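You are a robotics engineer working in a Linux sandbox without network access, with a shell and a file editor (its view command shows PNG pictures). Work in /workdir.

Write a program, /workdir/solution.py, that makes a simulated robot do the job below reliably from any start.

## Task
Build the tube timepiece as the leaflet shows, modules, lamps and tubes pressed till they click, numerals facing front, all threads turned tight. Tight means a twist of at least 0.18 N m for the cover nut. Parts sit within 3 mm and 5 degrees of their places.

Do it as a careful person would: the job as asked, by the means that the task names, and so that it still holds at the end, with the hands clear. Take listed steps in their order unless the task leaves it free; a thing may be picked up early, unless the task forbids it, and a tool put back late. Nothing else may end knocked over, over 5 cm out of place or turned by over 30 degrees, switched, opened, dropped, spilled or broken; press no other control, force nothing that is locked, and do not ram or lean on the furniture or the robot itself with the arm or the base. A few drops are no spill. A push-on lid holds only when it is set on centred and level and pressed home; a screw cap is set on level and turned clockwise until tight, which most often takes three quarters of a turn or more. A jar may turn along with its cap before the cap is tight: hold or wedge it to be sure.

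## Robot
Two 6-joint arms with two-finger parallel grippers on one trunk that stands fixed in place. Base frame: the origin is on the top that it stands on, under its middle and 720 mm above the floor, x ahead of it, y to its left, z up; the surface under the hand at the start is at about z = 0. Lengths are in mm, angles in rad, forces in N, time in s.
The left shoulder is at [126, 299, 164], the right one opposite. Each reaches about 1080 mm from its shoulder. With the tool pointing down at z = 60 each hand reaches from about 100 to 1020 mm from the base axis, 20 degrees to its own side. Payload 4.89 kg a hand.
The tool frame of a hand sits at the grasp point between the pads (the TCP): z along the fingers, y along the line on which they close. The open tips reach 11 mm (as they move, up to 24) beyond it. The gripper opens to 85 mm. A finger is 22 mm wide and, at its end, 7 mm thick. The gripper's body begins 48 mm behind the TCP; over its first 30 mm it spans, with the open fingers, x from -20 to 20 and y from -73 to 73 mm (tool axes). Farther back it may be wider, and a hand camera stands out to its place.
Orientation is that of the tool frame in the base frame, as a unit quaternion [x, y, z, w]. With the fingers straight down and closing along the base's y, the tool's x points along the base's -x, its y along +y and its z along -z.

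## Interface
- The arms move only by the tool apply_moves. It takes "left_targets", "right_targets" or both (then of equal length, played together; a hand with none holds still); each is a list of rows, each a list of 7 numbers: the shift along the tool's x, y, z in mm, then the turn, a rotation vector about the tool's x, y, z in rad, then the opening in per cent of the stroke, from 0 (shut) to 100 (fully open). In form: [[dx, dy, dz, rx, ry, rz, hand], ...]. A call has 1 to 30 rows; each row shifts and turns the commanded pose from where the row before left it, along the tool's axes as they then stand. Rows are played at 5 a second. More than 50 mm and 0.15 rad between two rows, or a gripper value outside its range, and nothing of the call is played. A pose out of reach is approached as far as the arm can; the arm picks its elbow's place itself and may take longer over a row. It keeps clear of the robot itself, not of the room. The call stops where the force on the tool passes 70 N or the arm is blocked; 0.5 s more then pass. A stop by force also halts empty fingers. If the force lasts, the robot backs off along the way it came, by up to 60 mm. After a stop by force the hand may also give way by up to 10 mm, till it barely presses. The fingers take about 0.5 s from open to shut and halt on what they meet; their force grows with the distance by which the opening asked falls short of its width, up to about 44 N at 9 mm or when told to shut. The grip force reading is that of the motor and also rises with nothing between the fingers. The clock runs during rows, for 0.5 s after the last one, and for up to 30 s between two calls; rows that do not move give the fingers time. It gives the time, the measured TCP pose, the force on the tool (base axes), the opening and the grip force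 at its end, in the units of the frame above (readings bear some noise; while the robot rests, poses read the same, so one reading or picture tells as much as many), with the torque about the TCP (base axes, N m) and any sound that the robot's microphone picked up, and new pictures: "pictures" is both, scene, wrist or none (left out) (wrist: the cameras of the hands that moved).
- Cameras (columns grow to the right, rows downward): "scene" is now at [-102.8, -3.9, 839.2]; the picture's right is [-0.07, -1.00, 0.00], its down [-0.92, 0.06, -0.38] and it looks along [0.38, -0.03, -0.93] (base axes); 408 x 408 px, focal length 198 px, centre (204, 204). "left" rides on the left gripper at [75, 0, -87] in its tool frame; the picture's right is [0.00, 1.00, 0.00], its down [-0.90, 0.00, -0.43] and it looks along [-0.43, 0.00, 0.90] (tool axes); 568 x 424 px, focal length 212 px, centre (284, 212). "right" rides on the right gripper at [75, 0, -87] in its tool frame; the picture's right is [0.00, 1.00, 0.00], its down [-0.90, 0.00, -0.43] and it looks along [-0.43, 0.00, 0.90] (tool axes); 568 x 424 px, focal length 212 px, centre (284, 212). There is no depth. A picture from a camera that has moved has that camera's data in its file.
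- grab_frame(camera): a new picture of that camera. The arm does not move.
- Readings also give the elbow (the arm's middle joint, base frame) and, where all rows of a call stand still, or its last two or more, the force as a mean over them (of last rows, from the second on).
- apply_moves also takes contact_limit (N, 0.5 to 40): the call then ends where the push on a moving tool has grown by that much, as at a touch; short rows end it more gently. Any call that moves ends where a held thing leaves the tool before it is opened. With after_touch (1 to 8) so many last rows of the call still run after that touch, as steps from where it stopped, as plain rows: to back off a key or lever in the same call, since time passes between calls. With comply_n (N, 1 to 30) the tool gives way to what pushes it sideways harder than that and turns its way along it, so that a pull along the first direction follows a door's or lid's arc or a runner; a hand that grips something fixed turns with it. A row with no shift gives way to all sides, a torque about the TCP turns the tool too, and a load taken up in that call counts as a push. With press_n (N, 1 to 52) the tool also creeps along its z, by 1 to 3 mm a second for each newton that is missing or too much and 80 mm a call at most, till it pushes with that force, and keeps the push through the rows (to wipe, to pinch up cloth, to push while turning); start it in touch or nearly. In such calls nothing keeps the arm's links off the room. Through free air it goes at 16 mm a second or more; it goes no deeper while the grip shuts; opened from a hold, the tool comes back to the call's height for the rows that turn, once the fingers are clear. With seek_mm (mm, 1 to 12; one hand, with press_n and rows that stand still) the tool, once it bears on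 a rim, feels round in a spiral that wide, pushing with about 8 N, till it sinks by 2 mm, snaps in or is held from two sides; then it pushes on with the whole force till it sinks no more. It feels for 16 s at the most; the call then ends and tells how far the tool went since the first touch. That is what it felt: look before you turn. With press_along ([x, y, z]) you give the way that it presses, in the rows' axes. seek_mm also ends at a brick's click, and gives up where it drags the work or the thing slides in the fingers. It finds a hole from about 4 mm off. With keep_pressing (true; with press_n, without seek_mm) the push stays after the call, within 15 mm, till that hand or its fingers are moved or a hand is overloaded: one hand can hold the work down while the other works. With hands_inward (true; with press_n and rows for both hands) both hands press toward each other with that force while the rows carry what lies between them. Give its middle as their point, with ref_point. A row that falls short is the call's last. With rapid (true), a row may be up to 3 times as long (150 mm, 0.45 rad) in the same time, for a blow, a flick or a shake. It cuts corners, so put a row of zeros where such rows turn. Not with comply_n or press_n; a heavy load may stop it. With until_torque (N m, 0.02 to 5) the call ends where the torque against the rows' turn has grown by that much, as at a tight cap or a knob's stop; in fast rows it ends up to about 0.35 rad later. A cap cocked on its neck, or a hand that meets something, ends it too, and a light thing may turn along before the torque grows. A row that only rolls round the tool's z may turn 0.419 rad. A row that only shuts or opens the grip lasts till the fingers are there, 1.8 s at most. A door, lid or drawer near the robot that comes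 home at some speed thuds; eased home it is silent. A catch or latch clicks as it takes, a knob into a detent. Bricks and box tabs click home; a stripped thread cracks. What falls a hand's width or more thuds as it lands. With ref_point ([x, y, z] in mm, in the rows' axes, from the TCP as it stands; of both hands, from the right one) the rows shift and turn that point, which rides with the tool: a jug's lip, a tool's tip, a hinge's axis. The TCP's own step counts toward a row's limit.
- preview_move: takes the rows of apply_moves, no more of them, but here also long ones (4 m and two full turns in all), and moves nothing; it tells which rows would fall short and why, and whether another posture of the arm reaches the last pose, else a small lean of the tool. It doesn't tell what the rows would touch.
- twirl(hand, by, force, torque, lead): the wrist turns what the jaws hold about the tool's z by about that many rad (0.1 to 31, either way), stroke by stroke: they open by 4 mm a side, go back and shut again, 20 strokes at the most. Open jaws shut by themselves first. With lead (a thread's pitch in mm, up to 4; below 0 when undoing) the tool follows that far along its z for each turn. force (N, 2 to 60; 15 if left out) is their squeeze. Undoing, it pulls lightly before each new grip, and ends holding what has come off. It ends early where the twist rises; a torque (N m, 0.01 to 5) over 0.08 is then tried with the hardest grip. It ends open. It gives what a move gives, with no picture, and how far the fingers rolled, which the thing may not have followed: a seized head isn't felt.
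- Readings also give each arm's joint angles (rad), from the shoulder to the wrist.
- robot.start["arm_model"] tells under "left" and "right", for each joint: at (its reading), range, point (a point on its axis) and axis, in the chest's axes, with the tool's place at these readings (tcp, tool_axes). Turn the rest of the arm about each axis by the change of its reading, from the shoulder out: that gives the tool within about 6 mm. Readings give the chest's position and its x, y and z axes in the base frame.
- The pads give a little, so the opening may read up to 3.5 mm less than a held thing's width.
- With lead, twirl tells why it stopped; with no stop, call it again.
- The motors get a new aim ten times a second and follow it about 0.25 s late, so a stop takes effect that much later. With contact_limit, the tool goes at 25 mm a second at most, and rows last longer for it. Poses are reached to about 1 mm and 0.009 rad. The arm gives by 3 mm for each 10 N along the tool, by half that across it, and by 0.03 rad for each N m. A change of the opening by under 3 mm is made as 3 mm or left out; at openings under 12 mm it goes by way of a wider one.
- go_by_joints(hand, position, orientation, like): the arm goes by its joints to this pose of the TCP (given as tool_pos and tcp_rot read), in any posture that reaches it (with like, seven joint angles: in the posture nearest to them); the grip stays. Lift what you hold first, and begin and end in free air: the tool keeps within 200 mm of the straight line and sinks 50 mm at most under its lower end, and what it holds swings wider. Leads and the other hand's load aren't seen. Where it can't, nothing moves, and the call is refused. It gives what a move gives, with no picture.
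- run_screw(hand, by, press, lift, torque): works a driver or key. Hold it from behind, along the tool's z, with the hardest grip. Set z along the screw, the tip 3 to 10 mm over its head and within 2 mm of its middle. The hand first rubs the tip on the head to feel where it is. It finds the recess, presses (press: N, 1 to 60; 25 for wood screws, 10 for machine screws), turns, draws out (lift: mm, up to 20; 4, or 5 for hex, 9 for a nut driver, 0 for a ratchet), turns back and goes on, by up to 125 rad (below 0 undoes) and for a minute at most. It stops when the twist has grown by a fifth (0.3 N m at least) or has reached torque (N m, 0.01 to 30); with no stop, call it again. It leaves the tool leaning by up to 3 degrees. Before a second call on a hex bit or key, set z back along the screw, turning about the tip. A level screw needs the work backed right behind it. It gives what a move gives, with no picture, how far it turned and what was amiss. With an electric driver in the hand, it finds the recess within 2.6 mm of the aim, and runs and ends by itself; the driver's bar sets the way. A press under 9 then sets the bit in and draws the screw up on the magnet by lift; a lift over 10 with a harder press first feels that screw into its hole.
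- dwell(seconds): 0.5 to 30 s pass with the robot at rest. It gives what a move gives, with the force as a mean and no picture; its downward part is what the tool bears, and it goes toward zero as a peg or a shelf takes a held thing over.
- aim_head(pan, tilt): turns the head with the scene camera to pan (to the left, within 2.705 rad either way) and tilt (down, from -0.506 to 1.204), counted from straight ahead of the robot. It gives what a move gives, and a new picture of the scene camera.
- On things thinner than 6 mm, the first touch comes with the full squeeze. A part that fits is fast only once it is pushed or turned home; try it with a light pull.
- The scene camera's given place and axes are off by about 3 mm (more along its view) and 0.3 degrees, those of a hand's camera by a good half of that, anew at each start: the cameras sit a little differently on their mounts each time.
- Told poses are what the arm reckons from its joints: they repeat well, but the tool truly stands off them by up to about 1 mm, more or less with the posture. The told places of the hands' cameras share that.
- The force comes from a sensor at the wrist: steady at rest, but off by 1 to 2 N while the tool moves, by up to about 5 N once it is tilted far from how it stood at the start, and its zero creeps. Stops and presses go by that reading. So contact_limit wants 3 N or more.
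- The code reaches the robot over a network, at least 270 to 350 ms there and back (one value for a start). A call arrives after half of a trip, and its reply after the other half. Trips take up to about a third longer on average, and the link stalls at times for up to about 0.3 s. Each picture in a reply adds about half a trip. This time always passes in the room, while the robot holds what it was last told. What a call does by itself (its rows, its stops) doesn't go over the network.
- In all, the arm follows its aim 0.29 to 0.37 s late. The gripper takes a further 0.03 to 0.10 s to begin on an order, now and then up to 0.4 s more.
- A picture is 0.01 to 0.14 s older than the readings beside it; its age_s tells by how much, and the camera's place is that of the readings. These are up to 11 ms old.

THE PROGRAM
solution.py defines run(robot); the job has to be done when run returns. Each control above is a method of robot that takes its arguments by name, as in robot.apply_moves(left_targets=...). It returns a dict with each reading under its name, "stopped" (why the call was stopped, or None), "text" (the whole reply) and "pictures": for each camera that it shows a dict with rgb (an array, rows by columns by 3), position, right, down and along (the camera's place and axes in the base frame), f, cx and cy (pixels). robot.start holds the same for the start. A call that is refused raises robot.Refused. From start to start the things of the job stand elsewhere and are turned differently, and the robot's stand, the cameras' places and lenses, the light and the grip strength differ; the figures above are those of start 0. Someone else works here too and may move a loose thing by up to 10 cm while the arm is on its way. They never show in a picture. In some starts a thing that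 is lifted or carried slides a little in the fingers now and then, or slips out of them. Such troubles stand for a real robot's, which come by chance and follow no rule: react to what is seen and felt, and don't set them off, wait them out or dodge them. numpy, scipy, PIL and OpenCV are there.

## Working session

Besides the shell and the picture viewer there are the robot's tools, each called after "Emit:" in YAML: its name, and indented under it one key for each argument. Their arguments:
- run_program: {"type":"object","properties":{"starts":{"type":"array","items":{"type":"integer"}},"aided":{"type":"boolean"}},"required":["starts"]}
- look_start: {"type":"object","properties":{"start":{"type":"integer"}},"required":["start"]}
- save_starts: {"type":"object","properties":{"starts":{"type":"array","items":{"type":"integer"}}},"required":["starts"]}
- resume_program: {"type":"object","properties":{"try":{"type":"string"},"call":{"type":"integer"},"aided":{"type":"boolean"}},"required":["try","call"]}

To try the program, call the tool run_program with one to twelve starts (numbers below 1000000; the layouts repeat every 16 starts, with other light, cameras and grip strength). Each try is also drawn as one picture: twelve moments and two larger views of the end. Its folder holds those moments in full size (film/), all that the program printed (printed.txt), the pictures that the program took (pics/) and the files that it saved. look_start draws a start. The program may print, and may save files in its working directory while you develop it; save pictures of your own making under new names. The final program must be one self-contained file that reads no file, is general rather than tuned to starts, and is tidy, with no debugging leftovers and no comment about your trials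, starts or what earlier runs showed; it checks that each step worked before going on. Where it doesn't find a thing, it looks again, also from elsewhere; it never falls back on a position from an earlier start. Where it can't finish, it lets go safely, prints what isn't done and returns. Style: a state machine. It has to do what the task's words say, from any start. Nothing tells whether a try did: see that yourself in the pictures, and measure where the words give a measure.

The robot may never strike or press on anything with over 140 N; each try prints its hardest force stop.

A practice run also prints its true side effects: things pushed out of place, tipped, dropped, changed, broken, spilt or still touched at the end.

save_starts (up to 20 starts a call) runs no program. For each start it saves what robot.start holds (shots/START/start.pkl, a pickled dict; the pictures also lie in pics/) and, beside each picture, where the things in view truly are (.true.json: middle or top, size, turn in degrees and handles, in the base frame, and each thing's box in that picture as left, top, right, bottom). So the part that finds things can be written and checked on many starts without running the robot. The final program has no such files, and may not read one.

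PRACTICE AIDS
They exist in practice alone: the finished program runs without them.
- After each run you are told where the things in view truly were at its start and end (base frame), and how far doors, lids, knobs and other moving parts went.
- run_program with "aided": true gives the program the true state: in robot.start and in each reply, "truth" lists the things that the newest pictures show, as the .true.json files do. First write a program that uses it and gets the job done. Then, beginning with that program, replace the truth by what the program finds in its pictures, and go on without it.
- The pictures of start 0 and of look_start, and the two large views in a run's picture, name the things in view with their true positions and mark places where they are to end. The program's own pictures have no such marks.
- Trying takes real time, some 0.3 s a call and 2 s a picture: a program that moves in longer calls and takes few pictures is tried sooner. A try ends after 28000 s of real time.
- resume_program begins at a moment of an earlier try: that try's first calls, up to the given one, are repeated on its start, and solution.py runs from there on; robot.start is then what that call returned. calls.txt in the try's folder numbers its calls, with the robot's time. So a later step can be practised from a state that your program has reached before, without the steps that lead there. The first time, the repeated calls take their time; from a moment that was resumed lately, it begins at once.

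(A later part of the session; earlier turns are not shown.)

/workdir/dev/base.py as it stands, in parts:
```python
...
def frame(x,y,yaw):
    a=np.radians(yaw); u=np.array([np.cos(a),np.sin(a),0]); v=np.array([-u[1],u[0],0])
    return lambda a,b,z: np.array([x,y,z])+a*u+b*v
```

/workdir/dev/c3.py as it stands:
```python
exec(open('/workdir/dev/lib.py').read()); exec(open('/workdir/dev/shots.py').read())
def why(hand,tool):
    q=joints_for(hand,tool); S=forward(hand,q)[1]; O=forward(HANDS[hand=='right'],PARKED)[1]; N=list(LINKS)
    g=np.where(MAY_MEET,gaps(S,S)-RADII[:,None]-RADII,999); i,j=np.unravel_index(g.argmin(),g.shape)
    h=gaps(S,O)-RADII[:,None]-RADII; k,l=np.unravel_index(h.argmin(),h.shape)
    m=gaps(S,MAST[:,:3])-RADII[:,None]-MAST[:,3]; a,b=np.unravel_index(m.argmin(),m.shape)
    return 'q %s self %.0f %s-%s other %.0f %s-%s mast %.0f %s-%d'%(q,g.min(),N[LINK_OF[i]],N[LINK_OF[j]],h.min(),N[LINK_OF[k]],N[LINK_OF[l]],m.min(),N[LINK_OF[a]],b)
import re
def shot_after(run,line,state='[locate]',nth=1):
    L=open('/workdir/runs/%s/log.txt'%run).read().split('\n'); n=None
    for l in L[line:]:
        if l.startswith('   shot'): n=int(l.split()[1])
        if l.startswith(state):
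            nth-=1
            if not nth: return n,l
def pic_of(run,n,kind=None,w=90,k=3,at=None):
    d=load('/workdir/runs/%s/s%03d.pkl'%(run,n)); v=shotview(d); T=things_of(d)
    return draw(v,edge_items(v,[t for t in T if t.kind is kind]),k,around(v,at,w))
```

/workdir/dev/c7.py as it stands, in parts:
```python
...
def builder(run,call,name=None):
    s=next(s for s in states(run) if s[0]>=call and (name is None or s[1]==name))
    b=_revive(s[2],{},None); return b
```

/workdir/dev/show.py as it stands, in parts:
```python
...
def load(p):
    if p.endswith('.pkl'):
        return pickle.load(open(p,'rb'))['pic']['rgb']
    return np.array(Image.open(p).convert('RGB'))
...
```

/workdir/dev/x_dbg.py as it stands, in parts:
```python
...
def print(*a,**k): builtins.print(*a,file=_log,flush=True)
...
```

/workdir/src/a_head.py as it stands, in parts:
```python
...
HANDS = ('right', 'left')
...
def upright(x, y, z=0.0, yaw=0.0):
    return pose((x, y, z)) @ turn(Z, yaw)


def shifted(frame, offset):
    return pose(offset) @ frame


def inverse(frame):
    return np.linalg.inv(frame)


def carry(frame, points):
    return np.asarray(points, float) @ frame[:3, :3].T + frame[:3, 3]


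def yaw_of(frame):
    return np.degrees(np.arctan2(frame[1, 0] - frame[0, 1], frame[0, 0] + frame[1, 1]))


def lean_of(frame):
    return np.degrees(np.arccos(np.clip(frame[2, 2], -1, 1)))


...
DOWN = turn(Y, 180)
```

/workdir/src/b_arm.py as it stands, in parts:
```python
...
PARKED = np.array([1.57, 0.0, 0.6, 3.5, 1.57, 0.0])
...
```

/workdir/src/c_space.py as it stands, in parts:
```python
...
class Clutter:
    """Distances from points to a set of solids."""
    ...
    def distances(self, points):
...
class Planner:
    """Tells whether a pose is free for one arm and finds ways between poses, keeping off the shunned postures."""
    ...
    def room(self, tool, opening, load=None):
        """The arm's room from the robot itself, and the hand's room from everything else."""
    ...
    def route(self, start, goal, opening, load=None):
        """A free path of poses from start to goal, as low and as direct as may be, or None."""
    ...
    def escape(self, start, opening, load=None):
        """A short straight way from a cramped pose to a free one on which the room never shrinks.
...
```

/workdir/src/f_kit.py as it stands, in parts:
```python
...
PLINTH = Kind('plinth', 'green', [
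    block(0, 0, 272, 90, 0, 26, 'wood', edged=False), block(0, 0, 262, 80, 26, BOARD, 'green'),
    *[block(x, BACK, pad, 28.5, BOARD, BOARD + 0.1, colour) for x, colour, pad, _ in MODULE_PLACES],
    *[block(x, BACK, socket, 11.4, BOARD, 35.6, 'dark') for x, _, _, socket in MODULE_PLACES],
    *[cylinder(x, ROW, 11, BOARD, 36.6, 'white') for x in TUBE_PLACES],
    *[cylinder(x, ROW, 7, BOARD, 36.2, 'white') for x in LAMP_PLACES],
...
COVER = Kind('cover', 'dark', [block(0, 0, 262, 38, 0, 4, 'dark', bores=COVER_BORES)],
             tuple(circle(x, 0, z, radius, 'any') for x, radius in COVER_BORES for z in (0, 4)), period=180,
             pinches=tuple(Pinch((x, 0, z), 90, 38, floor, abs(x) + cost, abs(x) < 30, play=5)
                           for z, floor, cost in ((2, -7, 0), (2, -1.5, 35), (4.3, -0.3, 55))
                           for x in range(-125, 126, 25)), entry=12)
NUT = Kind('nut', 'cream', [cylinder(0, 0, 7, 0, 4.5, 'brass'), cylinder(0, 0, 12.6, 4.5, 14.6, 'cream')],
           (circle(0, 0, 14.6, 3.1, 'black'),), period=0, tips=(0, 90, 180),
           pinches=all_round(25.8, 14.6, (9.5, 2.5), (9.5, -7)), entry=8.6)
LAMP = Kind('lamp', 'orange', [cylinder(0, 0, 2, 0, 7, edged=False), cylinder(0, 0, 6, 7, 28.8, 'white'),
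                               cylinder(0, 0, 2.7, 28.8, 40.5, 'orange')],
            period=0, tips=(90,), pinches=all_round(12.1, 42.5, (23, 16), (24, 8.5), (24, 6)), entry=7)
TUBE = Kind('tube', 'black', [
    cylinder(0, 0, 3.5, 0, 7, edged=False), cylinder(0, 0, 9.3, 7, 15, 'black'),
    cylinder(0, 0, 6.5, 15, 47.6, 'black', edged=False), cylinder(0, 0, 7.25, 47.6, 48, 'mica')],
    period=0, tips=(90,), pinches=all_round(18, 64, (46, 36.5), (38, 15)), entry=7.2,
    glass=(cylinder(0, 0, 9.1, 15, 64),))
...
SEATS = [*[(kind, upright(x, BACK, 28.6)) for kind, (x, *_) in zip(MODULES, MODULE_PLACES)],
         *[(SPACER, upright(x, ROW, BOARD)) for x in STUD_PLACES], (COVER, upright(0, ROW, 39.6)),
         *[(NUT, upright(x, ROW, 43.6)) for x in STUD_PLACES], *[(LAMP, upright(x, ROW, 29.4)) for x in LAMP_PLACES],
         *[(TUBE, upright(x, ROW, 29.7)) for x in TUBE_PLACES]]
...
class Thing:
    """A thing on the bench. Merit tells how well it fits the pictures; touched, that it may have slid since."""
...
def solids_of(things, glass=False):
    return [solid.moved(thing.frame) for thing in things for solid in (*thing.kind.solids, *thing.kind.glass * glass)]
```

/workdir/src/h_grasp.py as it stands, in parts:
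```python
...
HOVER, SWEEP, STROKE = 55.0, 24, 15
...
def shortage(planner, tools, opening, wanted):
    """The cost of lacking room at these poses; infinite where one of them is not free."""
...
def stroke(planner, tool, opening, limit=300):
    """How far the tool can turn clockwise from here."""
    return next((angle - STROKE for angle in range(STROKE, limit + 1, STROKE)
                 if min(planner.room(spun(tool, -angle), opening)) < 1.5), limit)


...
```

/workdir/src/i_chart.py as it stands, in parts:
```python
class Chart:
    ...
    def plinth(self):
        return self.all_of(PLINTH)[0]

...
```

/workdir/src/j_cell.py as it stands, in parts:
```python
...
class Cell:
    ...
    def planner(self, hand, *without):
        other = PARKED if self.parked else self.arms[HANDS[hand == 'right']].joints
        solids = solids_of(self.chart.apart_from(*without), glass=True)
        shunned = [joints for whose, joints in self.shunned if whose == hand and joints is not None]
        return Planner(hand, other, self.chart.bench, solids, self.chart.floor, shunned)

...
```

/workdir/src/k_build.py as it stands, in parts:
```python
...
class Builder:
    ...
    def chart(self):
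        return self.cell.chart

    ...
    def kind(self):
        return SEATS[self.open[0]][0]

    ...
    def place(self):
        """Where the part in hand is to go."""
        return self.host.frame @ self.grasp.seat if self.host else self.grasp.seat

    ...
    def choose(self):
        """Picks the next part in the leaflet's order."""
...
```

View /workdir/view/cover_chk.png

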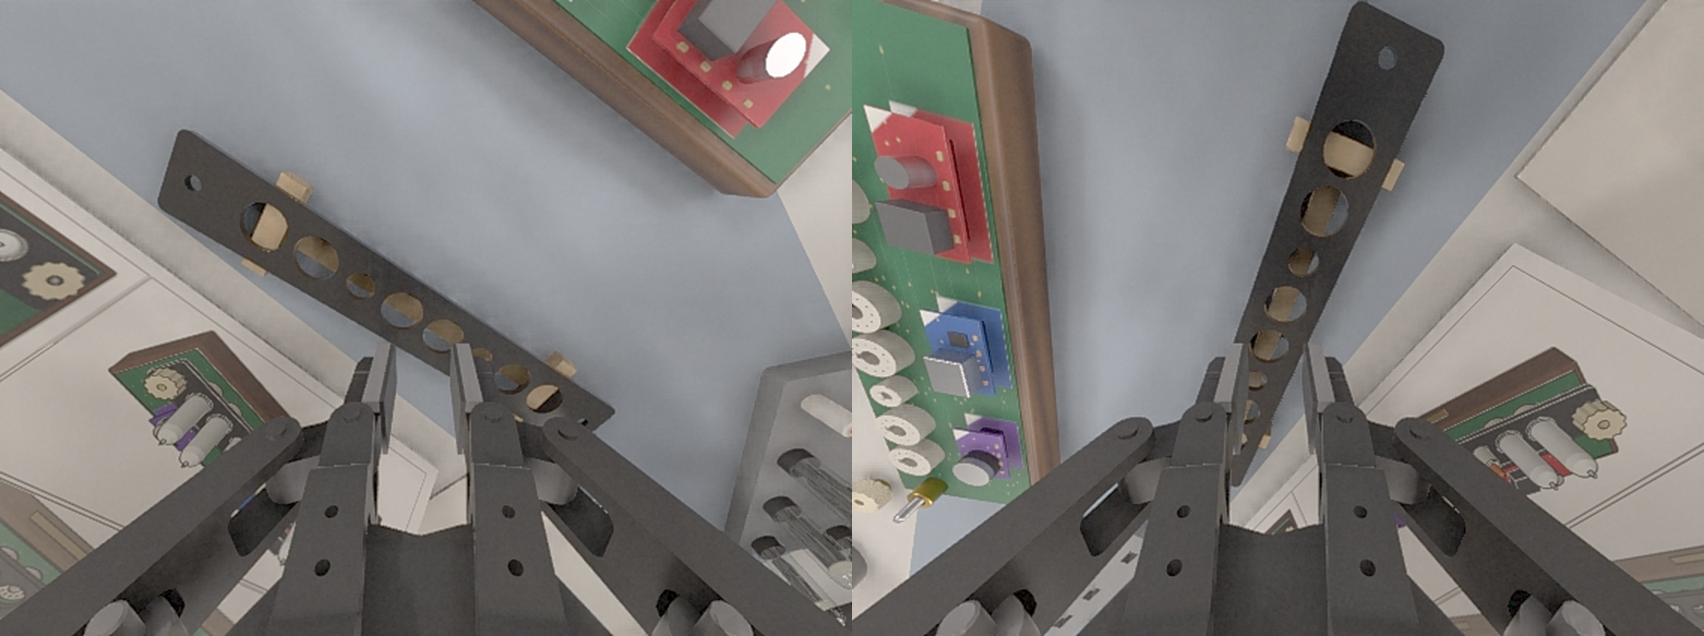

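```bash
cd /workdir && ls -t dev | head -30 | tr '\n' ' '; echo; grep -ln "random\|default_rng" dev/*.py | tr '\n' ' '; echo; cat dev/c7.py | head -50; head -30 dev/layouts.py | cut -c1-200
```

```text
endview.py r2.py t27.py t26.py t25.py t24.py x_sets.py t23.py t22.py t21.py t20.py t19.py x_snap.py x_stop.py t14.py x_dbg.py t18.py t17.py t16.py t5.py t15.py c7.py t13.py dsum.py t10.py x_cdrop.py t12.py t11.py t9.py t8.py 
dev/c2.py dev/e17.py dev/e32.py dev/e5.py dev/p5.py dev/t11.py dev/t5.py dev/t9.py dev/v9.py dev/x_cdrop.py dev/x_drop.py 
exec(open('/workdir/dev/c3.py').read())
import time, pickle
_src=open('/workdir/dev/x_dbg.py').read()
class Spy: pass
exec(_src[_src.index('_KINDS='):_src.index('def _trace')])
def states(run):
    f=open('/workdir/runs/%s/states.pkl'%run,'rb'); out=[]
    try:
        while True: out.append(pickle.load(f))
    except EOFError: return out
def builder(run,call,name=None):
    s=next(s for s in states(run) if s[0]>=call and (name is None or s[1]==name))
    b=_revive(s[2],{},None); return b
import json,glob,numpy as np,cv2
def layout(s):
    d=f'/workdir/runs/00{5 if s<8 else 6}_start{s}/truth.json'
    return json.load(open(d))
COL={'clock plinth':(0,140,0),'cover spacer':(0,160,220),'cover nut':(120,160,160),'digit tube':(90,90,90),'dot lamp':(0,100,255),'supply module':(0,0,220),'controller module':(220,60,0),'timekeeper m
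if __name__=='__main__':
    ims=[]
    k=0.27
    for s in range(16):
        im=np.full((220,440,3),255,np.uint8)
        P=lambda x,y:(int((950-y)*k),int((660-x)*k))
        for b in ((60,420),(60,-420)):
            cv2.circle(im,P(*b),int(75*k),(200,150,100),-1); cv2.circle(im,P(*b),int(230*k),(200,200,200),1); cv2.circle(im,P(*b),int(915*k),(200,200,255),1)
        cv2.circle(im,P(0,0),int(40*k),(50,50,50),-1)
        for t in layout(s):
            c=np.array(t['centre'][:2]); a=np.radians(t['yaw']); u=np.array([np.cos(a),np.sin(a)]); v=np.array([-u[1],u[0]])
            L,W=t['size'][:2]
            if t['tilt']>60: L,W=t['size'][0],t['size'][2]
            pts=np.array([P(*(c+u*i*L/2+v*j*W/2)) for i,j in((1,1),(1,-1),(-1,-1),(-1,1))])
            col=COL.get(t['name'],(220,220,150))
            if t['name'] in COL and t['name']!='leaflet': cv2.fillPoly(im,[pts],col)
            else: cv2.polylines(im,[pts],True,col)
            if t['name']=='clock plinth': cv2.line(im,P(*(c-v*35+u*120)),P(*(c-v*35-u*120)),(255,255,255),1)
            if t['tilt']: print(s,t['name'],t['centre'],t['yaw'],t['tilt'])
        n={k_:sum(t['name']==k_ for t in layout(s)) for k_ in COL}
        if [n['cover spacer'],n['cover nut'],n['digit tube'],n['dot lamp']]!=[2,2,6,2]: print(s,n)
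        cv2.putText(im,str(s),(5,15),0,0.5,(0,0,0),1); cv2.rectangle(im,(0,0),(439,219),(0,0,0))
        ims.append(im)
    cv2.imwrite('/workdir/view/a.png',np.vstack([np.hstack(ims[i:i+4]) for i in range(0,16,4)]))
    S={}
```

```bash
cd /workdir && cat src/h_grasp.py | cut -c1-125
```

```text
# ---------------------------------------------------------------- choosing how to take a part

LEANS = (0, 6, -6, 12, -12, 20, -20, 28, -28, 36, -36, 42, -42, 48, -48, 55, -55, 62, -62)
BITES = lattice(np.arange(2, 12.1, 0.5), np.arange(-8, 8.1))
HOVER, SWEEP, STROKE = 55.0, 24, 15


@dataclass
class Grasp:
    """A way to take a part and to set it down: held is the part's pose in the tool's frame.

    The hand comes from above or, if slanted, along its fingers.
    """
    hand: str
    pinch: Pinch
    opening: float
    slanted: bool
    held: np.ndarray
    seat: np.ndarray
    cost: float


def spun(frame, degrees):
    """A pose turned about the upright through its origin."""
    return pose(frame[:3, 3], (turn(Z, degrees) @ frame)[:3, :3])


def backed(tool, length, slanted=False):
    """The hand's pose when its open fingers have slid off a part: as near to upward as may be, or straight back."""
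    way = -tool[:3, 2] if slanted else Z - tool[2, 1] * tool[:3, 1]
    return shifted(tool, length * way / np.linalg.norm(way))


def holds(thing):
    """The ways in which the fingers can close on a thing as it lies: cost, pinch and its pose in the tool's frame."""
    ground = thing.bottom if lean_of(thing.frame) > 5 and thing.bottom < 8 else 0
    lowest, (depth, side) = ground + (-0.2 if thing.kind is COVER else 1.3), BITES.T
    for pinch, flip, lean in itertools.product(thing.kind.pinches, (90, 270), LEANS):
        square = pose(pinch.point) @ turn(Z, pinch.azimuth) @ turn(Y, -pinch.elevation) @ turn(Z, flip) @ DOWN
        x, slope, z = (thing.frame @ square)[2, :3]
        if abs(slope) > (0.1 if thing.kind.period == 0 else 0.5):
            continue
        tilt = wrap(lean + np.degrees(np.arctan2(-x, -z)))
        local = square @ turn(Y, tilt)
        quality = np.minimum(depth, 11 - np.abs(side)) + 0.05 * (depth - np.abs(side))
        if thing.kind in MODULES and pinch.firm:
            quality -= 0.3 * np.maximum(np.abs(side) - 2, 0)
        for frame, floor in ((local, pinch.floor), (thing.frame @ local, lowest)):
            dip = 11 * abs(frame[2, 0]) + (pinch.width / 2 + 12) * abs(frame[2, 1])
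            quality[frame[2, 3] + depth * frame[2, 2] + side * frame[2, 0] - dip < floor - 0.11] = 0
        best = np.argmax(quality)
        if quality[best] >= 2:
            local = local @ pose((side[best], 0, depth[best] - tip_reach(pinch.width)))
            cost = pinch.cost + abs(lean) + abs(tilt) + 60 * abs(slope) + 10 * max(3.5 - quality[best], 0)
            yield cost, pinch, inverse(local)


def rough_holds(thing):
    """More ways to close on a thing, that go only by its outline as the fingers come down on it."""
    points, found = carry(thing.frame, thing.kind.points), []
    for yaw, lean, aside in itertools.product(range(0, 360, 15), (0, 15, -15, 32, -32), (0, 4, -4, 8, -8)):
        tool = pose(thing.middle) @ turn(Z, yaw) @ DOWN @ turn(Y, lean) @ pose(aside * X)
        between = carry(inverse(tool), points)
        between = between[np.abs(between[:, 0]) < 9]
        if len(between) > 3 and np.ptp(between[:, 1]) < 58:
            (_, left, top), (_, width, height) = between.min(0), np.ptp(between, axis=0)
            for share in (0.9, 0.7, 0.5, 0.25):
                origin = (0, left + width / 2, top + min(share * height, 20) - tip_reach(width))
                found.append((abs(lean) / 2 + abs(aside) + width + 60 * (1 - share),
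                              Pinch(thing.kind.middle, 0, width, 0, firm=False, rough=True),
                              inverse(tool @ pose(origin)) @ thing.frame))
    return found


def touches(thing):
    """Ways to put the shut fingers on top of the cover, so as to slide it along."""
    points = carry(thing.frame, COVER.points)
    for x, yaw, lean in itertools.product((0, 37, -37, 108, -108), range(0, 360, 45), (0, 15, -15, 30, -30)):
        spot = carry(thing.frame, (x, 0, 2))
        spot[2] = points[np.linalg.norm(points - spot, axis=1) < 24, 2].max() + 1 + 11 * np.sin(np.radians(abs(lean)))
        tool = pose(spot) @ turn(Z, yaw_of(thing.frame) + yaw) @ DOWN @ turn(Y, lean) @ pose(-tip_reach(0) * Z)
        yield abs(x) + abs(lean), Pinch((x, 0, 4), 0, 0, 0, firm=False, rough=True, play=0), inverse(tool) @ thing.frame


def shortage(planner, tools, opening, wanted):
    """The cost of lacking room at these poses; infinite where one of them is not free."""
    cost = 0
    for tool, least in zip(tools, wanted):
        own, things = planner.room(tool, opening)
        if own < -14 or things < least:
            return np.inf
        cost = max(cost, 1.5 * max(14 - own, 0) + 3 * max(-own, 0) + 5 * max(least + 3 - things, 0) * (least > 1))
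    return cost


def picking_cost(planner, thing, tool, pinch):
    """The cost of coming down on a part, the opening to do it with, and whether to come slanted.

    On the way to a module's components the fingers have to stay on their side of its board.
    """
    best, spares = (np.inf, 0, False), ((26, 0), (13, 12), (8, 20)) if pinch.rough else ((13, 0), (8, 8))
    spares = spares if pinch.width else ((0, 0),)
    for slanted, (spare, cost) in itertools.product((False, True), spares):
        ways = np.array([backed(tool, 1, slanted)[:3, 3] - tool[:3, 3], -tool[:3, 2]])
        if thing.kind in MODULES and pinch.firm and (ways @ thing.frame[:3, 2]).min() < 0.1:
            continue
        cost += 4 * slanted
        if cost < best[0] and (not slanted or thing.bottom < 2 and lean_of(tool @ DOWN) > 15):
            tools = [backed(tool, length, slanted) for length in (0, 5, 14, 30, HOVER)]
            cost += shortage(planner, tools, pinch.width + spare, (0.6, 2, 2.5, 3, 5))
            best = min(best, (cost, pinch.width + spare, slanted))
    return best


def stroke(planner, tool, opening, limit=300):
    """How far the tool can turn clockwise from here."""
    return next((angle - STROKE for angle in range(STROKE, limit + 1, STROKE)
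                 if min(planner.room(spun(tool, -angle), opening)) < 1.5), limit)


def working_turns(planner, kind, tool, opening):
    """The turns by which the hand works a part into its seat."""
    if kind is NUT:
        return -np.arange(stroke(planner, tool, opening), 0, -2 * STROKE)[::-1]
    return SWEEP * np.array([0.5, 1, -0.5, -1] if kind is TUBE else [])


def setting_cost(planner, kind, tool, pinch, plinth):
    """The cost of setting a part down with the tool at this pose: on the plinth if one is given.

    The arm gives as it presses, so for a part that snaps in it should be able to reach deeper than the seat.
    """
    opening, lean = pinch.release, lean_of(tool @ DOWN)
    tools = [shifted(tool, height * Z) for height in (0, 10, 30, HOVER)]
    if plinth is None:
        return shortage(planner, tools, opening, (0.5, 3, 5, 5)) if lean < 70 and abs(tool[2, 1]) < 0.3 else np.inf
    cost = shortage(planner, tools, opening, (0.5, 1.5, 3, 5)) if lean < (1 if kind is NUT else 50) else np.inf
    turns = working_turns(planner, kind, tool, opening) if cost < np.inf else []
    if kind is NUT:
        cost += -6000 / turns[-1] if len(turns) > 2 else np.inf
    if kind in SNAPPING and cost < 80:
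        cost = max(cost, min(shortage(planner, [shifted(tool, -15 * Z)], opening, [-99]), 80))
    if kind is TUBE:
        cost = max(cost, shortage(planner, [spun(tool, angle) for angle in turns], opening, (0, 0, 0, 0)))
    return cost + np.linalg.norm((carry(tool, CAMERA) - plinth[:3, 3])[:2]) / 20


def best_seat(planner, kind, pinch, held, seats, plinth, limit=np.inf, known=None):
    """The cheapest of the seats, each a cost and a pose, for a part that is held so. None if all exceed the limit."""
    best, known, grip = None, {} if known is None else known, inverse(held)
    for cost, seat in seats:
        if cost < limit:
            key = (planner.hand, pinch.width, *(np.round((seat @ grip)[:3].ravel(), 2) + 0))
            if key not in known:
                known[key] = setting_cost(planner, kind, seat @ grip, pinch, plinth)
            if cost + known[key] < limit:
                limit, best = cost + known[key], seat
    return limit, best


def best_grasp(planners, thing, seats, plinth, active, failed=(), ways=holds):
    """The cheapest way to bring a thing to one of the seats, or None. Poses like those that failed cost more."""
    best, known = None, {}
    for cost, pinch, held in sorted(ways(thing), key=lambda hold: hold[0]):
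        for hand, planner in planners.items():
            limit, tool = best.cost if best else np.inf, thing.frame @ inverse(held)
            if cost + 12 * (plinth is not None) < limit and (pinch.firm or plinth is None):
                pick_cost, *approach = picking_cost(planner, thing, tool, pinch)
                spent = cost + pick_cost + 6 * (hand != active) + sum(20 * (angle_between(tool, other) < 20)
                                                                      for other in failed)
                if spent < limit:
                    set_cost, seat = best_seat(planner, thing.kind, pinch, held, seats, plinth, limit - spent, known)
                    best = best if seat is None else Grasp(hand, pinch, *approach, held, seat, spent + set_cost)
    return best


def leading_on(planners, kind, places, seats, plinth):
    """Those of the places from which one hold brings a part to a seat, with a share of its cost added to theirs."""
    known, firm = {}, [hold for _, place in places[:1] for hold in holds(Thing(kind, place)) if hold[1].firm]
    ways = sorted(((cost + best_seat(planner, kind, pinch, held, seats, plinth, known=known)[0], planner, pinch, held)
                   for cost, pinch, held in firm for planner in planners.values()), key=lambda way: way[0])
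    for cost, place in places:
        onward = (spent + picking_cost(planner, Thing(kind, place), place @ inverse(held), pinch)[0]
                  for spent, planner, pinch, held in ways if spent < np.inf)
        onward = next((spent for spent in onward if spent < np.inf), None) if lean_of(place) < 5 else None
        if onward is not None:
            yield cost + onward / 2, place


def turned(seat, step):
    """A seat at each of the turns at which a part may sit in it."""
    return [spun(seat, angle) for angle in range(0, 360, step)]
```

```bash
cd /workdir && for f in p5 t5 t9 t11; do echo "== $f"; head -c 1300 dev/$f.py; echo; done; python3 - <<'E'
import json
for s in range(16):
    T=json.load(open(f'/workdir/runs/00{5 if s<8 else 6}_start{s}/truth.json'))
    print(s,' '.join(f"{t['name'].split()[-1][:4]}({t['centre'][0]:.0f},{t['centre'][1]:.0f},{t['yaw']:.0f})" for t in T if t['name'] in('clock plinth','clock cover','tube holder','module holder')))
E
```

```text
== p5
exec(open('/workdir/dev/p2.py').read().split("if __name__")[0])
import sys
def scene(s,first):
    T=true_things(s); pl=[t for t in T if t.kind is PLINTH][0]
    for kind,seat in SEATS[:first]:
        t=next(t for t in T if t.kind is kind and not t.seated); t.frame=pl.frame@seat; t.seated=True
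    return builder(Bench(*BENCH[s]),T,first)
if sys.argv[1]=='c':
  for s in range(16):
    b=scene(s,5); b.thing=b.chart.loose(COVER)[0]; r=tell(b); print(s,r[:110],b.grasp.pinch.point[0])
else:
  rng=np.random.default_rng(1)
  for s in (0,1,3,4,6,7,9):
    first=s%3
    for tip in (180,113,-113):
        b=scene(s,first); th=b.thing=b.chart.loose(SEATS[first][0])[0]
        th.frame=upright(rng.uniform(290,340),rng.uniform(-130,-60),0,rng.uniform(0,360))@th.kind.lying(tip)
        out=[]
        for k in range(4):
            r=tell(b)
            if 'no way' in r: out.append(r); break
            G=b.grasp; out.append('t%.0f:%s%s%s'%(lean_of(th.frame),'R'*G.pinch.rough,'SL'*r.startswith('SL'),re.search(r'lean \S+',r)[0][5:])+('' if G.pinch.firm else 'e')+' '+r.split()[-1])
            if b.seat is not None: break
            th.frame=shifted(b.place,0*Z); 
            if 50<lean_of(th.frame)<80:
                sign=np.sign(th.frame[2,1]); th.frame=upright(*th.middle[:2],0,yaw_of(th.fra
== t5
exec(open('/workdir/dev/c3.py').read())
import time
from multiprocessing import Pool
def one(a):
    s,k=a; rng=np.random.default_rng(s*100+k); S=load('/workdir/shots/%d/start.pkl'%s); out=[]
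    T={h:pose((*np.add(S[h+'_tool_pos'][:2],rng.normal(size=2)*15*(k>0)),rng.choice([336,336,rng.uniform(336,390)])),told_pose(S,h)[:3,:3]) for h in HANDS}
    B=Bench(*np.add(BENCH[s%16],rng.uniform(-5,5,2)))
    for h in HANDS:
        o=PARKED if h!=HANDS[0] else joints_for(HANDS[1],T[HANDS[1]])
        if o is None: continue
        P=Planner(h,o,B,[],75); t0=time.time(); e=P.escape(T[h],85); r=P.route([T[h],*e][-1],forward(h,PARKED)[0],85)
        if r is None or time.time()-t0>3: out.append((s,k,h,T[h][:3,3].round(),np.round(P.room(T[h],85)),len(e),r is not None,round(time.time()-t0,1)))
    return out
if __name__=='__main__':
    A=[(s,k) for s in (6,214,230,13,112,2,15,1,209,228,8,207,3,201) for k in range(12)]
    with Pool(2) as p:
        for o in p.map(one,A,5):
            for x in o: print(*x)
    print(len(A))

== t9
exec(open('/workdir/dev/c3.py').read())
HOLES=replace(TUBE_HOLDER,solids=[block(0,0,190,88,0,HOLDER_TOP,'grey',edged=False)])
rng=np.random.default_rng(0); R={0:[],1:[]}
for f in sorted(glob.glob('/workdir/runs/0[45]*_start*/s[0-9]*.pkl')):
    d=load(f)
    if d['load'] is None or not d['truth']: continue
    T=things_of(d); H=[t for t in T if t.kind is TUBE_HOLDER]; th=T[d['load']]
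    tr=[t for t in d['truth'] if t['name']=='tube holder']
    if not H or not tr or th.kind not in (TUBE,LAMP) or distance(th.frame*1,H[0].frame)>130: continue
    if '102' in f and int(f[-7:-4])>100: continue
    v=shotview(d); S=solids_of([t for t in T if t is not H[0]],glass=True); F=upright(*tr[0]['centre'][:2],0,tr[0]['yaw'])
    if abs(wrap(yaw_of(F)-yaw_of(H[0].frame)))>90: F=spun(F,180)
    loc=carry(inverse(F),th.frame[:3,3])*(1,1,0); G=shifted(F,rng.normal(size=3)*(1.5,1.5,0))
    a,sa=home_in([v],HOLES,G,LEVEL,S); b,sb=home_in([v],TUBE_HOLDER,G,LEVEL,S)
    ea,eb=(carry(a,loc)-carry(F,loc)),(carry(b,loc)-carry(F,loc)); far=int(th.frame[2,3]>45)
    R[far].append((sa,np.hypot(*ea[:2]),sb,np.hypot(*eb[:2])))
    if max(R[far][-1][1]*(sa>.45),R[far][-1][3])>1.6 or sa<.45 and far: print(f[14:-4],far,len(visible_edges(v,HOLES,F,S)),'holes %.2f'%sa,ea.round(1),'all %.2f'%sb,eb.round(1))
for k i
== t11
exec(open('/workdir/dev/c3.py').read())
import builtins
out=[]
def print(*a,**k): pass
rng=np.random.default_rng(1)
runs=[r for r in sorted(glob.glob('/workdir/runs/05[12]_*')) if os.path.exists(r+'/s009.pkl')]
for r in runs:
    D=[load(r+'/s%03d.pkl'%n) for n in range(12)]
    for hand in HANDS:
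        ds=[d for d in D if d['hand']==hand][:4]
        res=[]
        for trial in range(3):
            c=Cell.__new__(Cell); c.chart=Chart(Bench(*ds[0]['bench'])); c.chart.things=things_of(ds[0])[:1]
            M=ds[0]['lenses'][hand][0]
            if trial: M=M@nudge(rng.normal(size=6)*(2.5,2.5,2.5,.15,.15,.15))
            c.lenses={hand:(M,1.0)}; c.told_lens=lambda h,M=M:(M,1.0)
            shots=[Shot(hand,d['pic'],d['measured'],[Solid(*b) for b in d['blockers']]) for d in ds]; places=[]
            for s in shots: c.chart.measure(c.chart.plinth,c.view(s),afresh=True); places.append(c.chart.plinth.frame[:2,3])
            try: c.fit_lens(hand,shots,places)
            except Trouble: res.append(np.full(4,99.)); continue
            res.append(np.append(c.lenses[hand][0][:3,3]-CAMERA,yaw_of(c.chart.plinth.frame)))
        builtins.print(r[14:],hand[0],res[0],'| dev',np.abs(res[1]-res[0]).max().round(1),np.abs(res[2]-res[0]).max().round(1),flush=True)
Traceback (most recent call last):
  File "<stdin>", line 3, in <module>
FileNotFoundError: [Errno 2] No such file or directory: '/workdir/runs/005_start0/truth.json'
```

```bash
cd /workdir && sed -n 1,125p src/j_cell.py | cut -c1-125; cat dev/c3.py | head -20 | cut -c1-220; ls runs | grep -c . ; ls runs/063_start129
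```

```text
# ---------------------------------------------------------------- the robot at its bench

NEAR, WIDE = 170.0, 330.0


@dataclass
class Shot:
    """A picture of a hand's camera, with how the robot stood."""
    hand: str
    picture: dict
    tool: np.ndarray
    blockers: list


class Cell:
    """The robot, with what it has learnt of its cameras and of the bench."""

    def __init__(self, robot):
        self.robot, self.chart = robot, None
        self.arms = {hand: Arm(robot, hand) for hand in HANDS}
        self.lenses = {hand: self.told_lens(hand) for hand in HANDS}
        self.arm, self.parked, self.shunned = self.arms[HANDS[0]], set(), []

    @property
    def joints(self):
        return {hand: arm.joints for hand, arm in self.arms.items()}

    def told_lens(self, hand):
        """A hand camera's pose in the tool's frame and its zoom, before calibration."""
        return inverse(told_pose(self.robot.start, hand)) @ camera_pose(self.robot.start['pictures'][hand]), 1.0

    def planner(self, hand, *without):
        other = PARKED if self.parked else self.arms[HANDS[hand == 'right']].joints
        solids = solids_of(self.chart.apart_from(*without), glass=True)
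        shunned = [joints for whose, joints in self.shunned if whose == hand and joints is not None]
        return Planner(hand, other, self.chart.bench, solids, self.chart.floor, shunned)

    def way(self, arm, stops, load=None, *without):
        """A free way to the first of the stops, such that the robot itself accepts it and the further stops.

        Postures at which this fails are shunned from then on.
        """
        for _ in range(5):
            planner = self.planner(arm.hand, *without)
            escape = planner.escape(arm.aim, arm.opening, load)
            path = planner.route([arm.aim, *escape][-1], stops[0], arm.opening, load)
            balk = stops[0] if path is None else arm.balks_at(escape + path, stops[1:])
            if balk is None:
                return escape + path
            print('      balk',arm.hand,'no route' if path is None else 'refused',balk[:3,3],joints_for(arm.hand,balk),np.rou
            self.shunned.append((arm.hand, joints_for(arm.hand, balk, slack=0.3)))
            if any(distance(balk, stop) + angle_between(balk, stop) < 15 for stop in stops):
                break
        raise Blocked(f'no free way for the {arm.hand} arm')

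    def travel(self, arm, *stops):
        """Goes to the first of the stops; with a part in hand, at half the speed."""
        path = self.way(arm, stops, self.chart.load_points)
        if self.chart.load:
            path = [tool for start, goal in zip([arm.aim, *path], path) for tool in straight(start, goal, 23.5, 8.1)]
        arm.follow(path)

    def withdraw(self, hand, height):
        """Feels its way up and in from where a hand may hang: behind the back wall or over the neighbour's bench."""
        arm = self.arms[hand]
        if arm.aim[2, 3] < height:
            arm.feel(shifted(arm.aim, (height + 1 - arm.aim[2, 3]) * Z), 10, 5)
        if arm.play(self.planner(hand).escape(arm.aim, arm.opening), contact_limit=10):
            raise Trouble(f'the {hand} hand met something')

    def park(self, hand):
        if hand not in self.parked:
            try:
                self.travel(self.arms[hand], forward(hand, PARKED)[0])
            except Blocked:
                raise Trouble(f'the {hand} arm cannot stand up') from None
            self.parked.add(hand)

    def go(self, hand, tool, *beyond):
        """Takes this hand to a pose through free air, with the other arm parked, if it can go on from there."""
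        self.park(HANDS[hand == 'right'])
        self.arm = self.arms[hand]
        self.parked.discard(hand)
        self.travel(self.arm, on_grid(tool), *beyond)
        self.arm.settle(on_grid(tool))

    def overview(self, pan):
        picture = self.robot.aim_head(pan=pan, tilt=1.15)['pictures']['scene']
        return View(picture, camera_pose(picture), robot_solids(self.joints))

    def shoot(self):
        arm = self.arm
        arm.rest(pictures='wrist')
        if self.chart.load:
            self.chart.load.frame = arm.measured @ self.chart.held
        fingers = [solid.moved(arm.measured) for solid in hand_solids(arm.gap)]
        return Shot(arm.hand, arm.reply['pictures'][arm.hand], arm.measured,
                    robot_solids(self.joints, arm.hand) + fingers)

    def view(self, shot):
        mount, zoom = self.lenses[shot.hand]
        view = View(shot.picture, shot.tool @ mount, shot.blockers, zoom)
        view.balance(self.chart.bench, solids_of(self.chart.things, glass=True))
        return view

    def vantages(self, hands, target, reach, slant, dislike):
        """Free poses from which a hand's camera sees the target, the most fitting first."""
        options = []
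        for hand, azimuth, lean, stretch in itertools.product(hands, range(0, 360, 15), (0, 12, -12, 24, -20, 36),
                                                              (1, 1.2, 1.5)):
            aside = np.clip(slant + lean, 12, 27)
            tool = turn(Z, azimuth) @ DOWN @ turn(Y, aside - slant - lean)
            ray = reach * stretch * carry(turn(Y, -aside), Z)
            tool = shifted(tool, target - carry(tool, CAMERA + ray))
            q = joints_for(hand, tool)
            if q is not None:
                effort = 5 * np.abs(q - self.arms[hand].joints).max() + 15 * (hand in self.parked)
                options.append((abs(lean) + 60 * (stretch - 1) + effort + dislike(carry(tool, CAMERA)), hand, tool))
        planners = {hand: self.planner(hand) for hand in hands}
        for _, hand, tool in sorted(options, key=lambda option: option[0]):
            own, things = planners[hand].room(tool, self.arms[hand].opening, self.chart.load_points)
            if own > 10 and things > 18 and planners[hand].sees(tool, target):
                yield hand, tool
exec(open('/workdir/dev/lib.py').read()); exec(open('/workdir/dev/shots.py').read())
def why(hand,tool):
    q=joints_for(hand,tool); S=forward(hand,q)[1]; O=forward(HANDS[hand=='right'],PARKED)[1]; N=list(LINKS)
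    g=np.where(MAY_MEET,gaps(S,S)-RADII[:,None]-RADII,999); i,j=np.unravel_index(g.argmin(),g.shape)
    h=gaps(S,O)-RADII[:,None]-RADII; k,l=np.unravel_index(h.argmin(),h.shape)
    m=gaps(S,MAST[:,:3])-RADII[:,None]-MAST[:,3]; a,b=np.unravel_index(m.argmin(),m.shape)
    return 'q %s self %.0f %s-%s other %.0f %s-%s mast %.0f %s-%d'%(q,g.min(),N[LINK_OF[i]],N[LINK_OF[j]],h.min(),N[LINK_OF[k]],N[LINK_OF[l]],m.min(),N[LINK_OF[a]],b)
import re
def shot_after(run,line,state='[locate]',nth=1):
    L=open('/workdir/runs/%s/log.txt'%run).read().split('\n'); n=None
    for l in L[line:]:
        if l.startswith('   shot'): n=int(l.split()[1])
        if l.startswith(state):
            nth-=1
            if not nth: return n,l
def pic_of(run,n,kind=None,w=90,k=3,at=None):
    d=load('/workdir/runs/%s/s%03d.pkl'%(run,n)); v=shotview(d); T=things_of(d)
    return draw(v,edge_items(v,[t for t in T if t.kind is kind]),k,around(v,at,w))
167
calls.txt
film
film.png
log.txt
pics
printed.txt
raw.pkl
s000.pkl
s001.pkl
s002.pkl
s003.pkl
s004.pkl
s005.pkl
s006.pkl
s007.pkl
s008.pkl
s009.pkl
s010.pkl
s011.pkl
s012.pkl
s013.pkl
s014.pkl
s015.pkl
s016.pkl
s017.pkl
s018.pkl
s019.pkl
s020.pkl
s021.pkl
s022.pkl
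s023.pkl
s024.pkl
s025.pkl
s026.pkl
s027.pkl
s028.pkl
s029.pkl
s030.pkl
s031.pkl
s032.pkl
s033.pkl
s034.pkl
s035.pkl
s036.pkl
s037.pkl
s038.pkl
s039.pkl
s040.pkl
s041.pkl
s042.pkl
s043.pkl
s044.pkl
s045.pkl
s046.pkl
s047.pkl
s048.pkl
s049.pkl
s050.pkl
s051.pkl
s052.pkl
s053.pkl
s054.pkl
s055.pkl
s056.pkl
s057.pkl
s058.pkl
s059.pkl
s060.pkl
s061.pkl
s062.pkl
s063.pkl
s064.pkl
s065.pkl
s066.pkl
s067.pkl
s068.pkl
s069.pkl
s070.pkl
s071.pkl
s072.pkl
s073.pkl
s074.pkl
s075.pkl
s076.pkl
s077.pkl
s078.pkl
s079.pkl
s080.pkl
s081.pkl
s082.pkl
s083.pkl
s084.pkl
s085.pkl
s086.pkl
s087.pkl
s088.pkl
s089.pkl
s090.pkl
s091.pkl
s092.pkl
s093.pkl
s094.pkl
s095.pkl
s096.pkl
s097.pkl
s098.pkl
solution.py
states.pkl
```

```bash
cd /workdir && cat > dev/u1.py <<'E'
exec(open('/workdir/dev/c7.py').read())
RUNS={s%16:'063_start%d'%s for s in range(129,141)}; RUNS.update({s%16:'064_start%d'%s for s in (141,142,143,144)})
if __name__=='__main__':
  for k in range(16):
    b=builder(RUNS[k],0,'choose'); c=b.chart; p=c.plinth.frame
    P=carry(p,PLINTH.corners); m=Clutter(solids_of([c.plinth])).distances(np.array([[0,0,10.],[60,420,10],[60,-420,10]]))
    print(k,'far %.0f left %.0f'%(c.bench.far,c.bench.left),'plinth',p[:2,3].round(),round(yaw_of(p)),'rel',np.round([c.bench.far-p[0,3],c.bench.left-p[1,3]]),'mast/arms',m.round(),'minx %.0f'%P[:,0].min(),len(c.things))
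E
python3 dev/u1.py; sed -n '/^class Planner/,/^class /p' src/c_space.py | grep -n "def " 
```

```text
0 far 438 left 468 plinth [188.  86.] -124 rel [250. 382.] mast/arms [ 75. 257. 379.] minx 75 20
1 far 442 left 424 plinth [186.  -1.] 123 rel [256. 425.] mast/arms [110. 296. 324.] minx 73 20
2 far 442 left 676 plinth [167. 194.] -34 rel [275. 482.] mast/arms [209. 114. 536.] minx 29 20
3 far 442 left 524 plinth [219. 118.] 112 rel [223. 406.] mast/arms [203. 204. 430.] minx 126 20
4 far 434 left 480 plinth [185.   3.] 60 rel [249. 477.] mast/arms [114. 316. 299.] minx 78 20
5 far 434 left 472 plinth [ 130. -135.] 6 rel [304. 607.] mast/arms [104. 514. 230.] minx -10 20
6 far 394 left 464 plinth [178.  46.] -105 rel [216. 418.] mast/arms [115. 256. 345.] minx 100 20
7 far 442 left 468 plinth [202.  44.] -40 rel [240. 424.] mast/arms [119. 262. 405.] minx 69 20
8 far 390 left 420 plinth [142.  33.] 102 rel [248. 387.] mast/arms [101. 260. 317.] minx 71 20
9 far 438 left 464 plinth [ 170. -100.] 63 rel [268. 564.] mast/arms [152. 401. 199.] minx 68 20
10 far 394 left 924 plinth [174. 244.] 8 rel [220. 680.] mast/arms [187. 145. 601.] minx 33 20
11 far 442 left 472 plinth [191. 154.] 77 rel [251. 318.] mast/arms [121. 170. 453.] minx 117 20
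12 far 438 left 476 plinth [147.   9.] -85 rel [291. 467.] mast/arms [102. 281. 294.] minx 91 20
13 far 434 left 476 plinth [215. 108.] 76 rel [219. 368.] mast/arms [138. 223. 414.] minx 138 20
14 far 442 left 476 plinth [195.  20.] -49 rel [247. 456.] mast/arms [116. 280. 361.] minx 72 20
15 far 394 left 420 plinth [186. -71.] -74 rel [208. 491.] mast/arms [114. 371. 238.] minx 105 20
7:    def __init__(self, hand, other_joints, bench, solids, floor=0.0, shunned=()):
12:    def room(self, tool, opening, load=None):
29:    def sees(self, tool, target):
37:    def sweep(self, start, goal):
50:    def route(self, start, goal, opening, load=None):
54:        def free(tool):
58:        def leg(a, b):
68:        def raised(tool, height):
78:    def escape(self, start, opening, load=None):
94:    def explore(self, start, goal, leg, stops):
```

```bash
cd /workdir && cat > dev/u2.py <<'E'
exec(open('/workdir/dev/u1.py').read().split("if __name__")[0])
import sys,builtins
from multiprocessing import Pool
def print(*a,**k): pass
def scene(n):
    rng=np.random.default_rng(n); k=n%16
    b=builder(RUNS[k],0,'choose'); c=b.chart; b.cell.parked=set(HANDS)
    fixed=[t for t in c.things if t is not c.plinth]
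    while True:
        F=upright(c.bench.far-rng.uniform(200,310),rng.uniform(-190,270),0,rng.uniform(-180,180))
        cl=Clutter(solids_of([Thing(PLINTH,F)]))
        m=cl.distances(np.array([[0,0,10.],[60,420,10],[60,-420,10]]))
        if m[0]<72 or m[1:].min()<108 or c.bench.left-F[1,3]>800: continue
        if min(cl.distances(carry(t.frame,t.kind.points)).min() for t in fixed)<22: continue
        c.plinth.frame=F; return b,m
def play(b,log):
    c=b.chart
    while b.open:
        b.choose(); th=b.thing; b.failed=[]
        for k in range(4):
            try:
                st=b.plan
                while st.__name__!='fetch': st=st()
            except Trouble as t: log.append('FAIL %s %d: %s'%(th.kind.name,b.open[0],t)); break
            G=b.grasp; b.cell.arm=b.cell.arms[G.hand]
            pick=th.frame@inverse(G.held); final=b.place@inverse(G.held); P=b.cell.planner(G.hand,th)
            load=carry(G.held,th.kind.points); a=shifted(pick,HOVER*Z)
            r=P.route(a,shifted(final,HOVER*Z),0,load)
            if r is None: r=P.route([a,*P.escape(a,0,load)][-1],shifted(final,HOVER*Z),0,load)
            if r is None: log.append('noroute %s %s'%(th.kind.name,b.seat))
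            own=min(P.room(shifted(final,h*Z),G.pinch.release)[0] for h in (0,10,30,HOVER))
            if own<0 and b.seat is not None: log.append('own%.0f %s %s'%(own,th.kind.name,b.seat))
            if b.seat is not None and lean_of(final@DOWN)>30: log.append('lean%.0f %s'%(lean_of(final@DOWN),th.kind.name))
            if th.kind is NUT and b.seat is not None:
                s=stroke(P,final,G.pinch.release)
                if s<120: log.append('stroke %d'%s)
            th.frame=b.place
            if b.seat is not None: th.seated=True; b.open.remove(b.seat); break
            if th.kind in (TUBE,COVER,LAMP) or k: log.append('detour%d %s'%(k,th.kind.name))
            th.frame=shifted(th.frame,-(th.bottom*Z if not b.host and th.kind is not COVER else 0*Z))
        else: log.append('FAIL loop %s %d'%(th.kind.name,b.open[0]))
        if not th.seated:
            s=b.open.pop(0); th.frame=c.plinth.frame@SEATS[s][1]; th.seated=True
def one(n):
    t0=time.time(); b,m=scene(n); log=[]; F=b.chart.plinth.frame; play(b,log)
    return '%d L%d (%.0f,%.0f,%.0f) m%s %.0fs %s'%(n,n%16,*F[:2,3],yaw_of(F),m.round().astype(int),time.time()-t0,'; '.join('%s%s'%(k,'x%d'%v if v>1 else '') for k,v in Counter(log).items()))
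if __name__=='__main__':
    with Pool(2) as p:
        for o in p.imap_unordered(one,eval(sys.argv[1])): builtins.print(o,flush=True)
E
export OMP_NUM_THREADS=1 OPENBLAS_NUM_THREADS=1; timeout 550 python3 dev/u2.py "range(12)" 2>&1 | cut -c1-220
```

```text
0 L0 (171,146,16) m[ 84 249 485] 9s 
1 L1 (206,173,-71) m[206 146 473] 18s stroke 105
2 L2 (220,217,65) m[166 186 515] 14s 
3 L3 (195,80,86) m[143 225 376] 11s 
5 L5 (203,-165,-42) m[125 466 240] 8s 
6 L6 (120,-38,65) m[ 80 325 243] 10s 
4 L4 (129,-29,-99) m[ 87 311 261] 28s own-3 cover 5; detour0 lamp; detour1 lamp
7 L7 (217,-52,134) m[ 91 356 325] 8s 
8 L8 (137,-79,-87) m[ 89 366 207] 19s 
10 L10 (118,197,-27) m[184 129 540] 24s lean36 spacer; own-3 tube 10
9 L9 (142,-58,37) m[ 87 395 244] 51s detour1 supply module
11 L11 (203,82,-95) m[150 227 381] 39s detour0 lamp
```

```bash
cd /workdir && export OMP_NUM_THREADS=1 OPENBLAS_NUM_THREADS=1; nohup nice python3 dev/u2.py "range(12,332)" > dev/u2.out 2>&1 &
sleep 570; wc -l /workdir/dev/u2.out; grep -c FAIL /workdir/dev/u2.out
```

```text
58 /workdir/dev/u2.out
2
```

```bash
cd /workdir && grep "FAIL\|noroute\|Error" dev/u2.out | cut -c1-260
```

```text
15 L15 (87,169,124) m[121 113 456] 71s detour1 nut; detour2 nut; detour3 nut; FAIL loop nut 7
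24 L8 (100,138,-32) m[125 179 465] 82s detour1 nut; detour2 nut; detour3 nut; FAIL loop nut 6
```

```bash
cd /workdir && wc -l dev/u2.out; grep "FAIL\|noroute\|Error" dev/u2.out | cut -c1-260; cat > dev/u3.py <<'E'
exec(open('/workdir/dev/u2.py').read().split("if __name__")[0])
# map of where a nut / spacer / tube can be seated, on an empty bench
b,m=scene(0); c=b.chart; c.things=[c.plinth]
def can(kind,x,y):
    best=np.inf
    for hand in HANDS:
        P=Planner(hand,PARKED,c.bench,[],0,[])
        for yaw in range(0,360,15):
            tool=upright(x,y,53,yaw)@DOWN
            s=shortage(P,[shifted(tool,h*Z) for h in (0,10,30,HOVER)],34,(0.5,1.5,3,5))
            if s<np.inf:
                st=stroke(P,tool,34)
                if st>60: return hand[0].upper() if s<21 else hand[0]
    return '.'
for x in range(200,-60,-15):
    builtins.print('%4d'%x,''.join(can(NUT,x,y) for y in range(400,-1,-10)))
builtins.print('     y=400 ... 0, step 10')
E
OMP_NUM_THREADS=1 python3 dev/u3.py
```

```text
128 dev/u2.out
15 L15 (87,169,124) m[121 113 456] 71s detour1 nut; detour2 nut; detour3 nut; FAIL loop nut 7
24 L8 (100,138,-32) m[125 179 465] 82s detour1 nut; detour2 nut; detour3 nut; FAIL loop nut 6
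95 L15 (113,115,-37) m[115 189 438] 65s detour1 nut; detour2 nut; detour3 nut; FAIL loop nut 6
106 L10 (143,254,-130) m[150 126 541] 76s lean36 spacer; stroke 90; detour0 tubex2; detour1 tube; detour2 tube; detour3 tube; FAIL loop tube 11
128 L0 (193,210,-55) m[233 112 522] 65s detour1 nut; detour2 nut; detour3 nut; FAIL loop nut 6Traceback (most recent call last):
  File "/workdir/dev/u3.py", line 1, in <module>
    exec(open('/workdir/dev/u2.py').read().split("if __name__")[0])
    ~~~~^^^^^^^^^^^^^^^^^^^^^^^^^^^^^^^^^^^^^^^^^^^^^^^^^^^^^^^^^^^
  File "<string>", line 1
    exec(open('/workdir/dev/u1.py').read().split("
                                                 ^
SyntaxError: unterminated string literal (detected at line 1)
```

```bash
cd /workdir && sed -i 's|^exec(open(./workdir/dev/u1.py.).read().split("if __name__")\[0\])|exec(open("/workdir/dev/c7.py").read())\nRUNS={s%16:"063_start%d"%s for s in range(129,141)}; RUNS.update({s%16:"064_start%d"%s for s in (141,142,143,144)})|' dev/u2.py && OMP_NUM_THREADS=1 python3 dev/u3.py; sed -n '/^class Planner/,/def sees/p' src/c_space.py
```

```text
 200 ....RRRRRRRRRRRRRRRRRRRRRRRRRRRRRRRRRRRRR
 185 .......rRRRRRRRRRRRRRRRRRRRRRRRRRRRRRRRRR
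 170 .........rRRRRRRRRRRRRRRRRRRRRRRRRRRRRRRR
 155 ..........rRRRRRRRRRRRRRRRRRRRRRRRRRRRRRR
 140 ...........rRRRRRRRRRRRRRRRRRRRRRRRRRRRRR
 125 ............rRRRRRRRRRRRRRRRRRRRRRRRRRRRR
 110 .............RRRRRRRRRRRRRRRRRRRRRRRRRRRR
  95 .............rRRRRRRRRRRRRRRRRRRRRRRRRRRr
  80 ..............RRRRRRRRRRRRRRRRRRRRRL.....
  65 .............rRRRRRRRRRRRRRRRRRRLL.......
  50 .............rRRRRRRRRRRRRRRRRrLl........
  35 .............rRRRRRRRRRRRRRLLLLL.........
  20 .............rRRRRRRRRRRLLLLLLLl.........
   5 .............RRRRRRRRRRLLLLLLLL..........
 -10 ............rRRRRRRRRR.LLLLLLLl..........
 -25 ............rRRRRRRRR..LLLLLLLl..........
 -40 ............rRRRRRRR...LLLLLLLl..........
 -55 ............RRRRRRRR..LLLLLLLLL..........
     y=400 ... 0, step 10
class Planner:
    """Tells whether a pose is free for one arm and finds ways between poses, keeping off the shunned postures."""
    LOW_LINKS = LINK_OF >= list(LINKS).index('wrist1')
    BULK = LOW_LINKS & (LINK_OF != list(LINKS).index('pads'))
    CHANCE = np.random.default_rng(0)

    def __init__(self, hand, other_joints, bench, solids, floor=0.0, shunned=()):
        self.hand, self.bench, self.clutter, self.floor = hand, bench, Clutter(solids), floor
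        self.shunned = np.reshape(shunned, (-1, 6))
        self.others = forward(HANDS[hand == 'right'], other_joints)[1]

    def room(self, tool, opening, load=None):
        """The arm's room from the robot itself, and the hand's room from everything else."""
        q = joints_for(self.hand, tool)
        if q is None:
            return -99.0, -99.0
        spheres = forward(self.hand, q)[1]
        own = min(self_clearance(spheres, self.others), *(160 * np.linalg.norm(self.shunned - q, axis=1) - 30),
                  *(150 * np.minimum(q - JOINT_LOW, JOINT_HIGH - q)))
        if own < -20:
            return own, -99.0
        points = carry(tool, finger_points(opening) if load is None else np.vstack([finger_points(opening), load]))
        radii = np.concatenate([RADII[self.BULK] + 8, np.zeros(len(points))])
        near = np.vstack([spheres[self.BULK], points])
        things = (np.minimum(self.clutter.distances(near), near[:, 2] - self.floor) - radii).min()
        walls = min(self.bench.clearance(spheres, RADII), self.bench.clearance(points))
        return own, min(things, walls)

    def sees(self, tool, target):
```

```bash
cd /workdir && sleep 575; wc -l dev/u2.out
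```

```text
200 dev/u2.out
```

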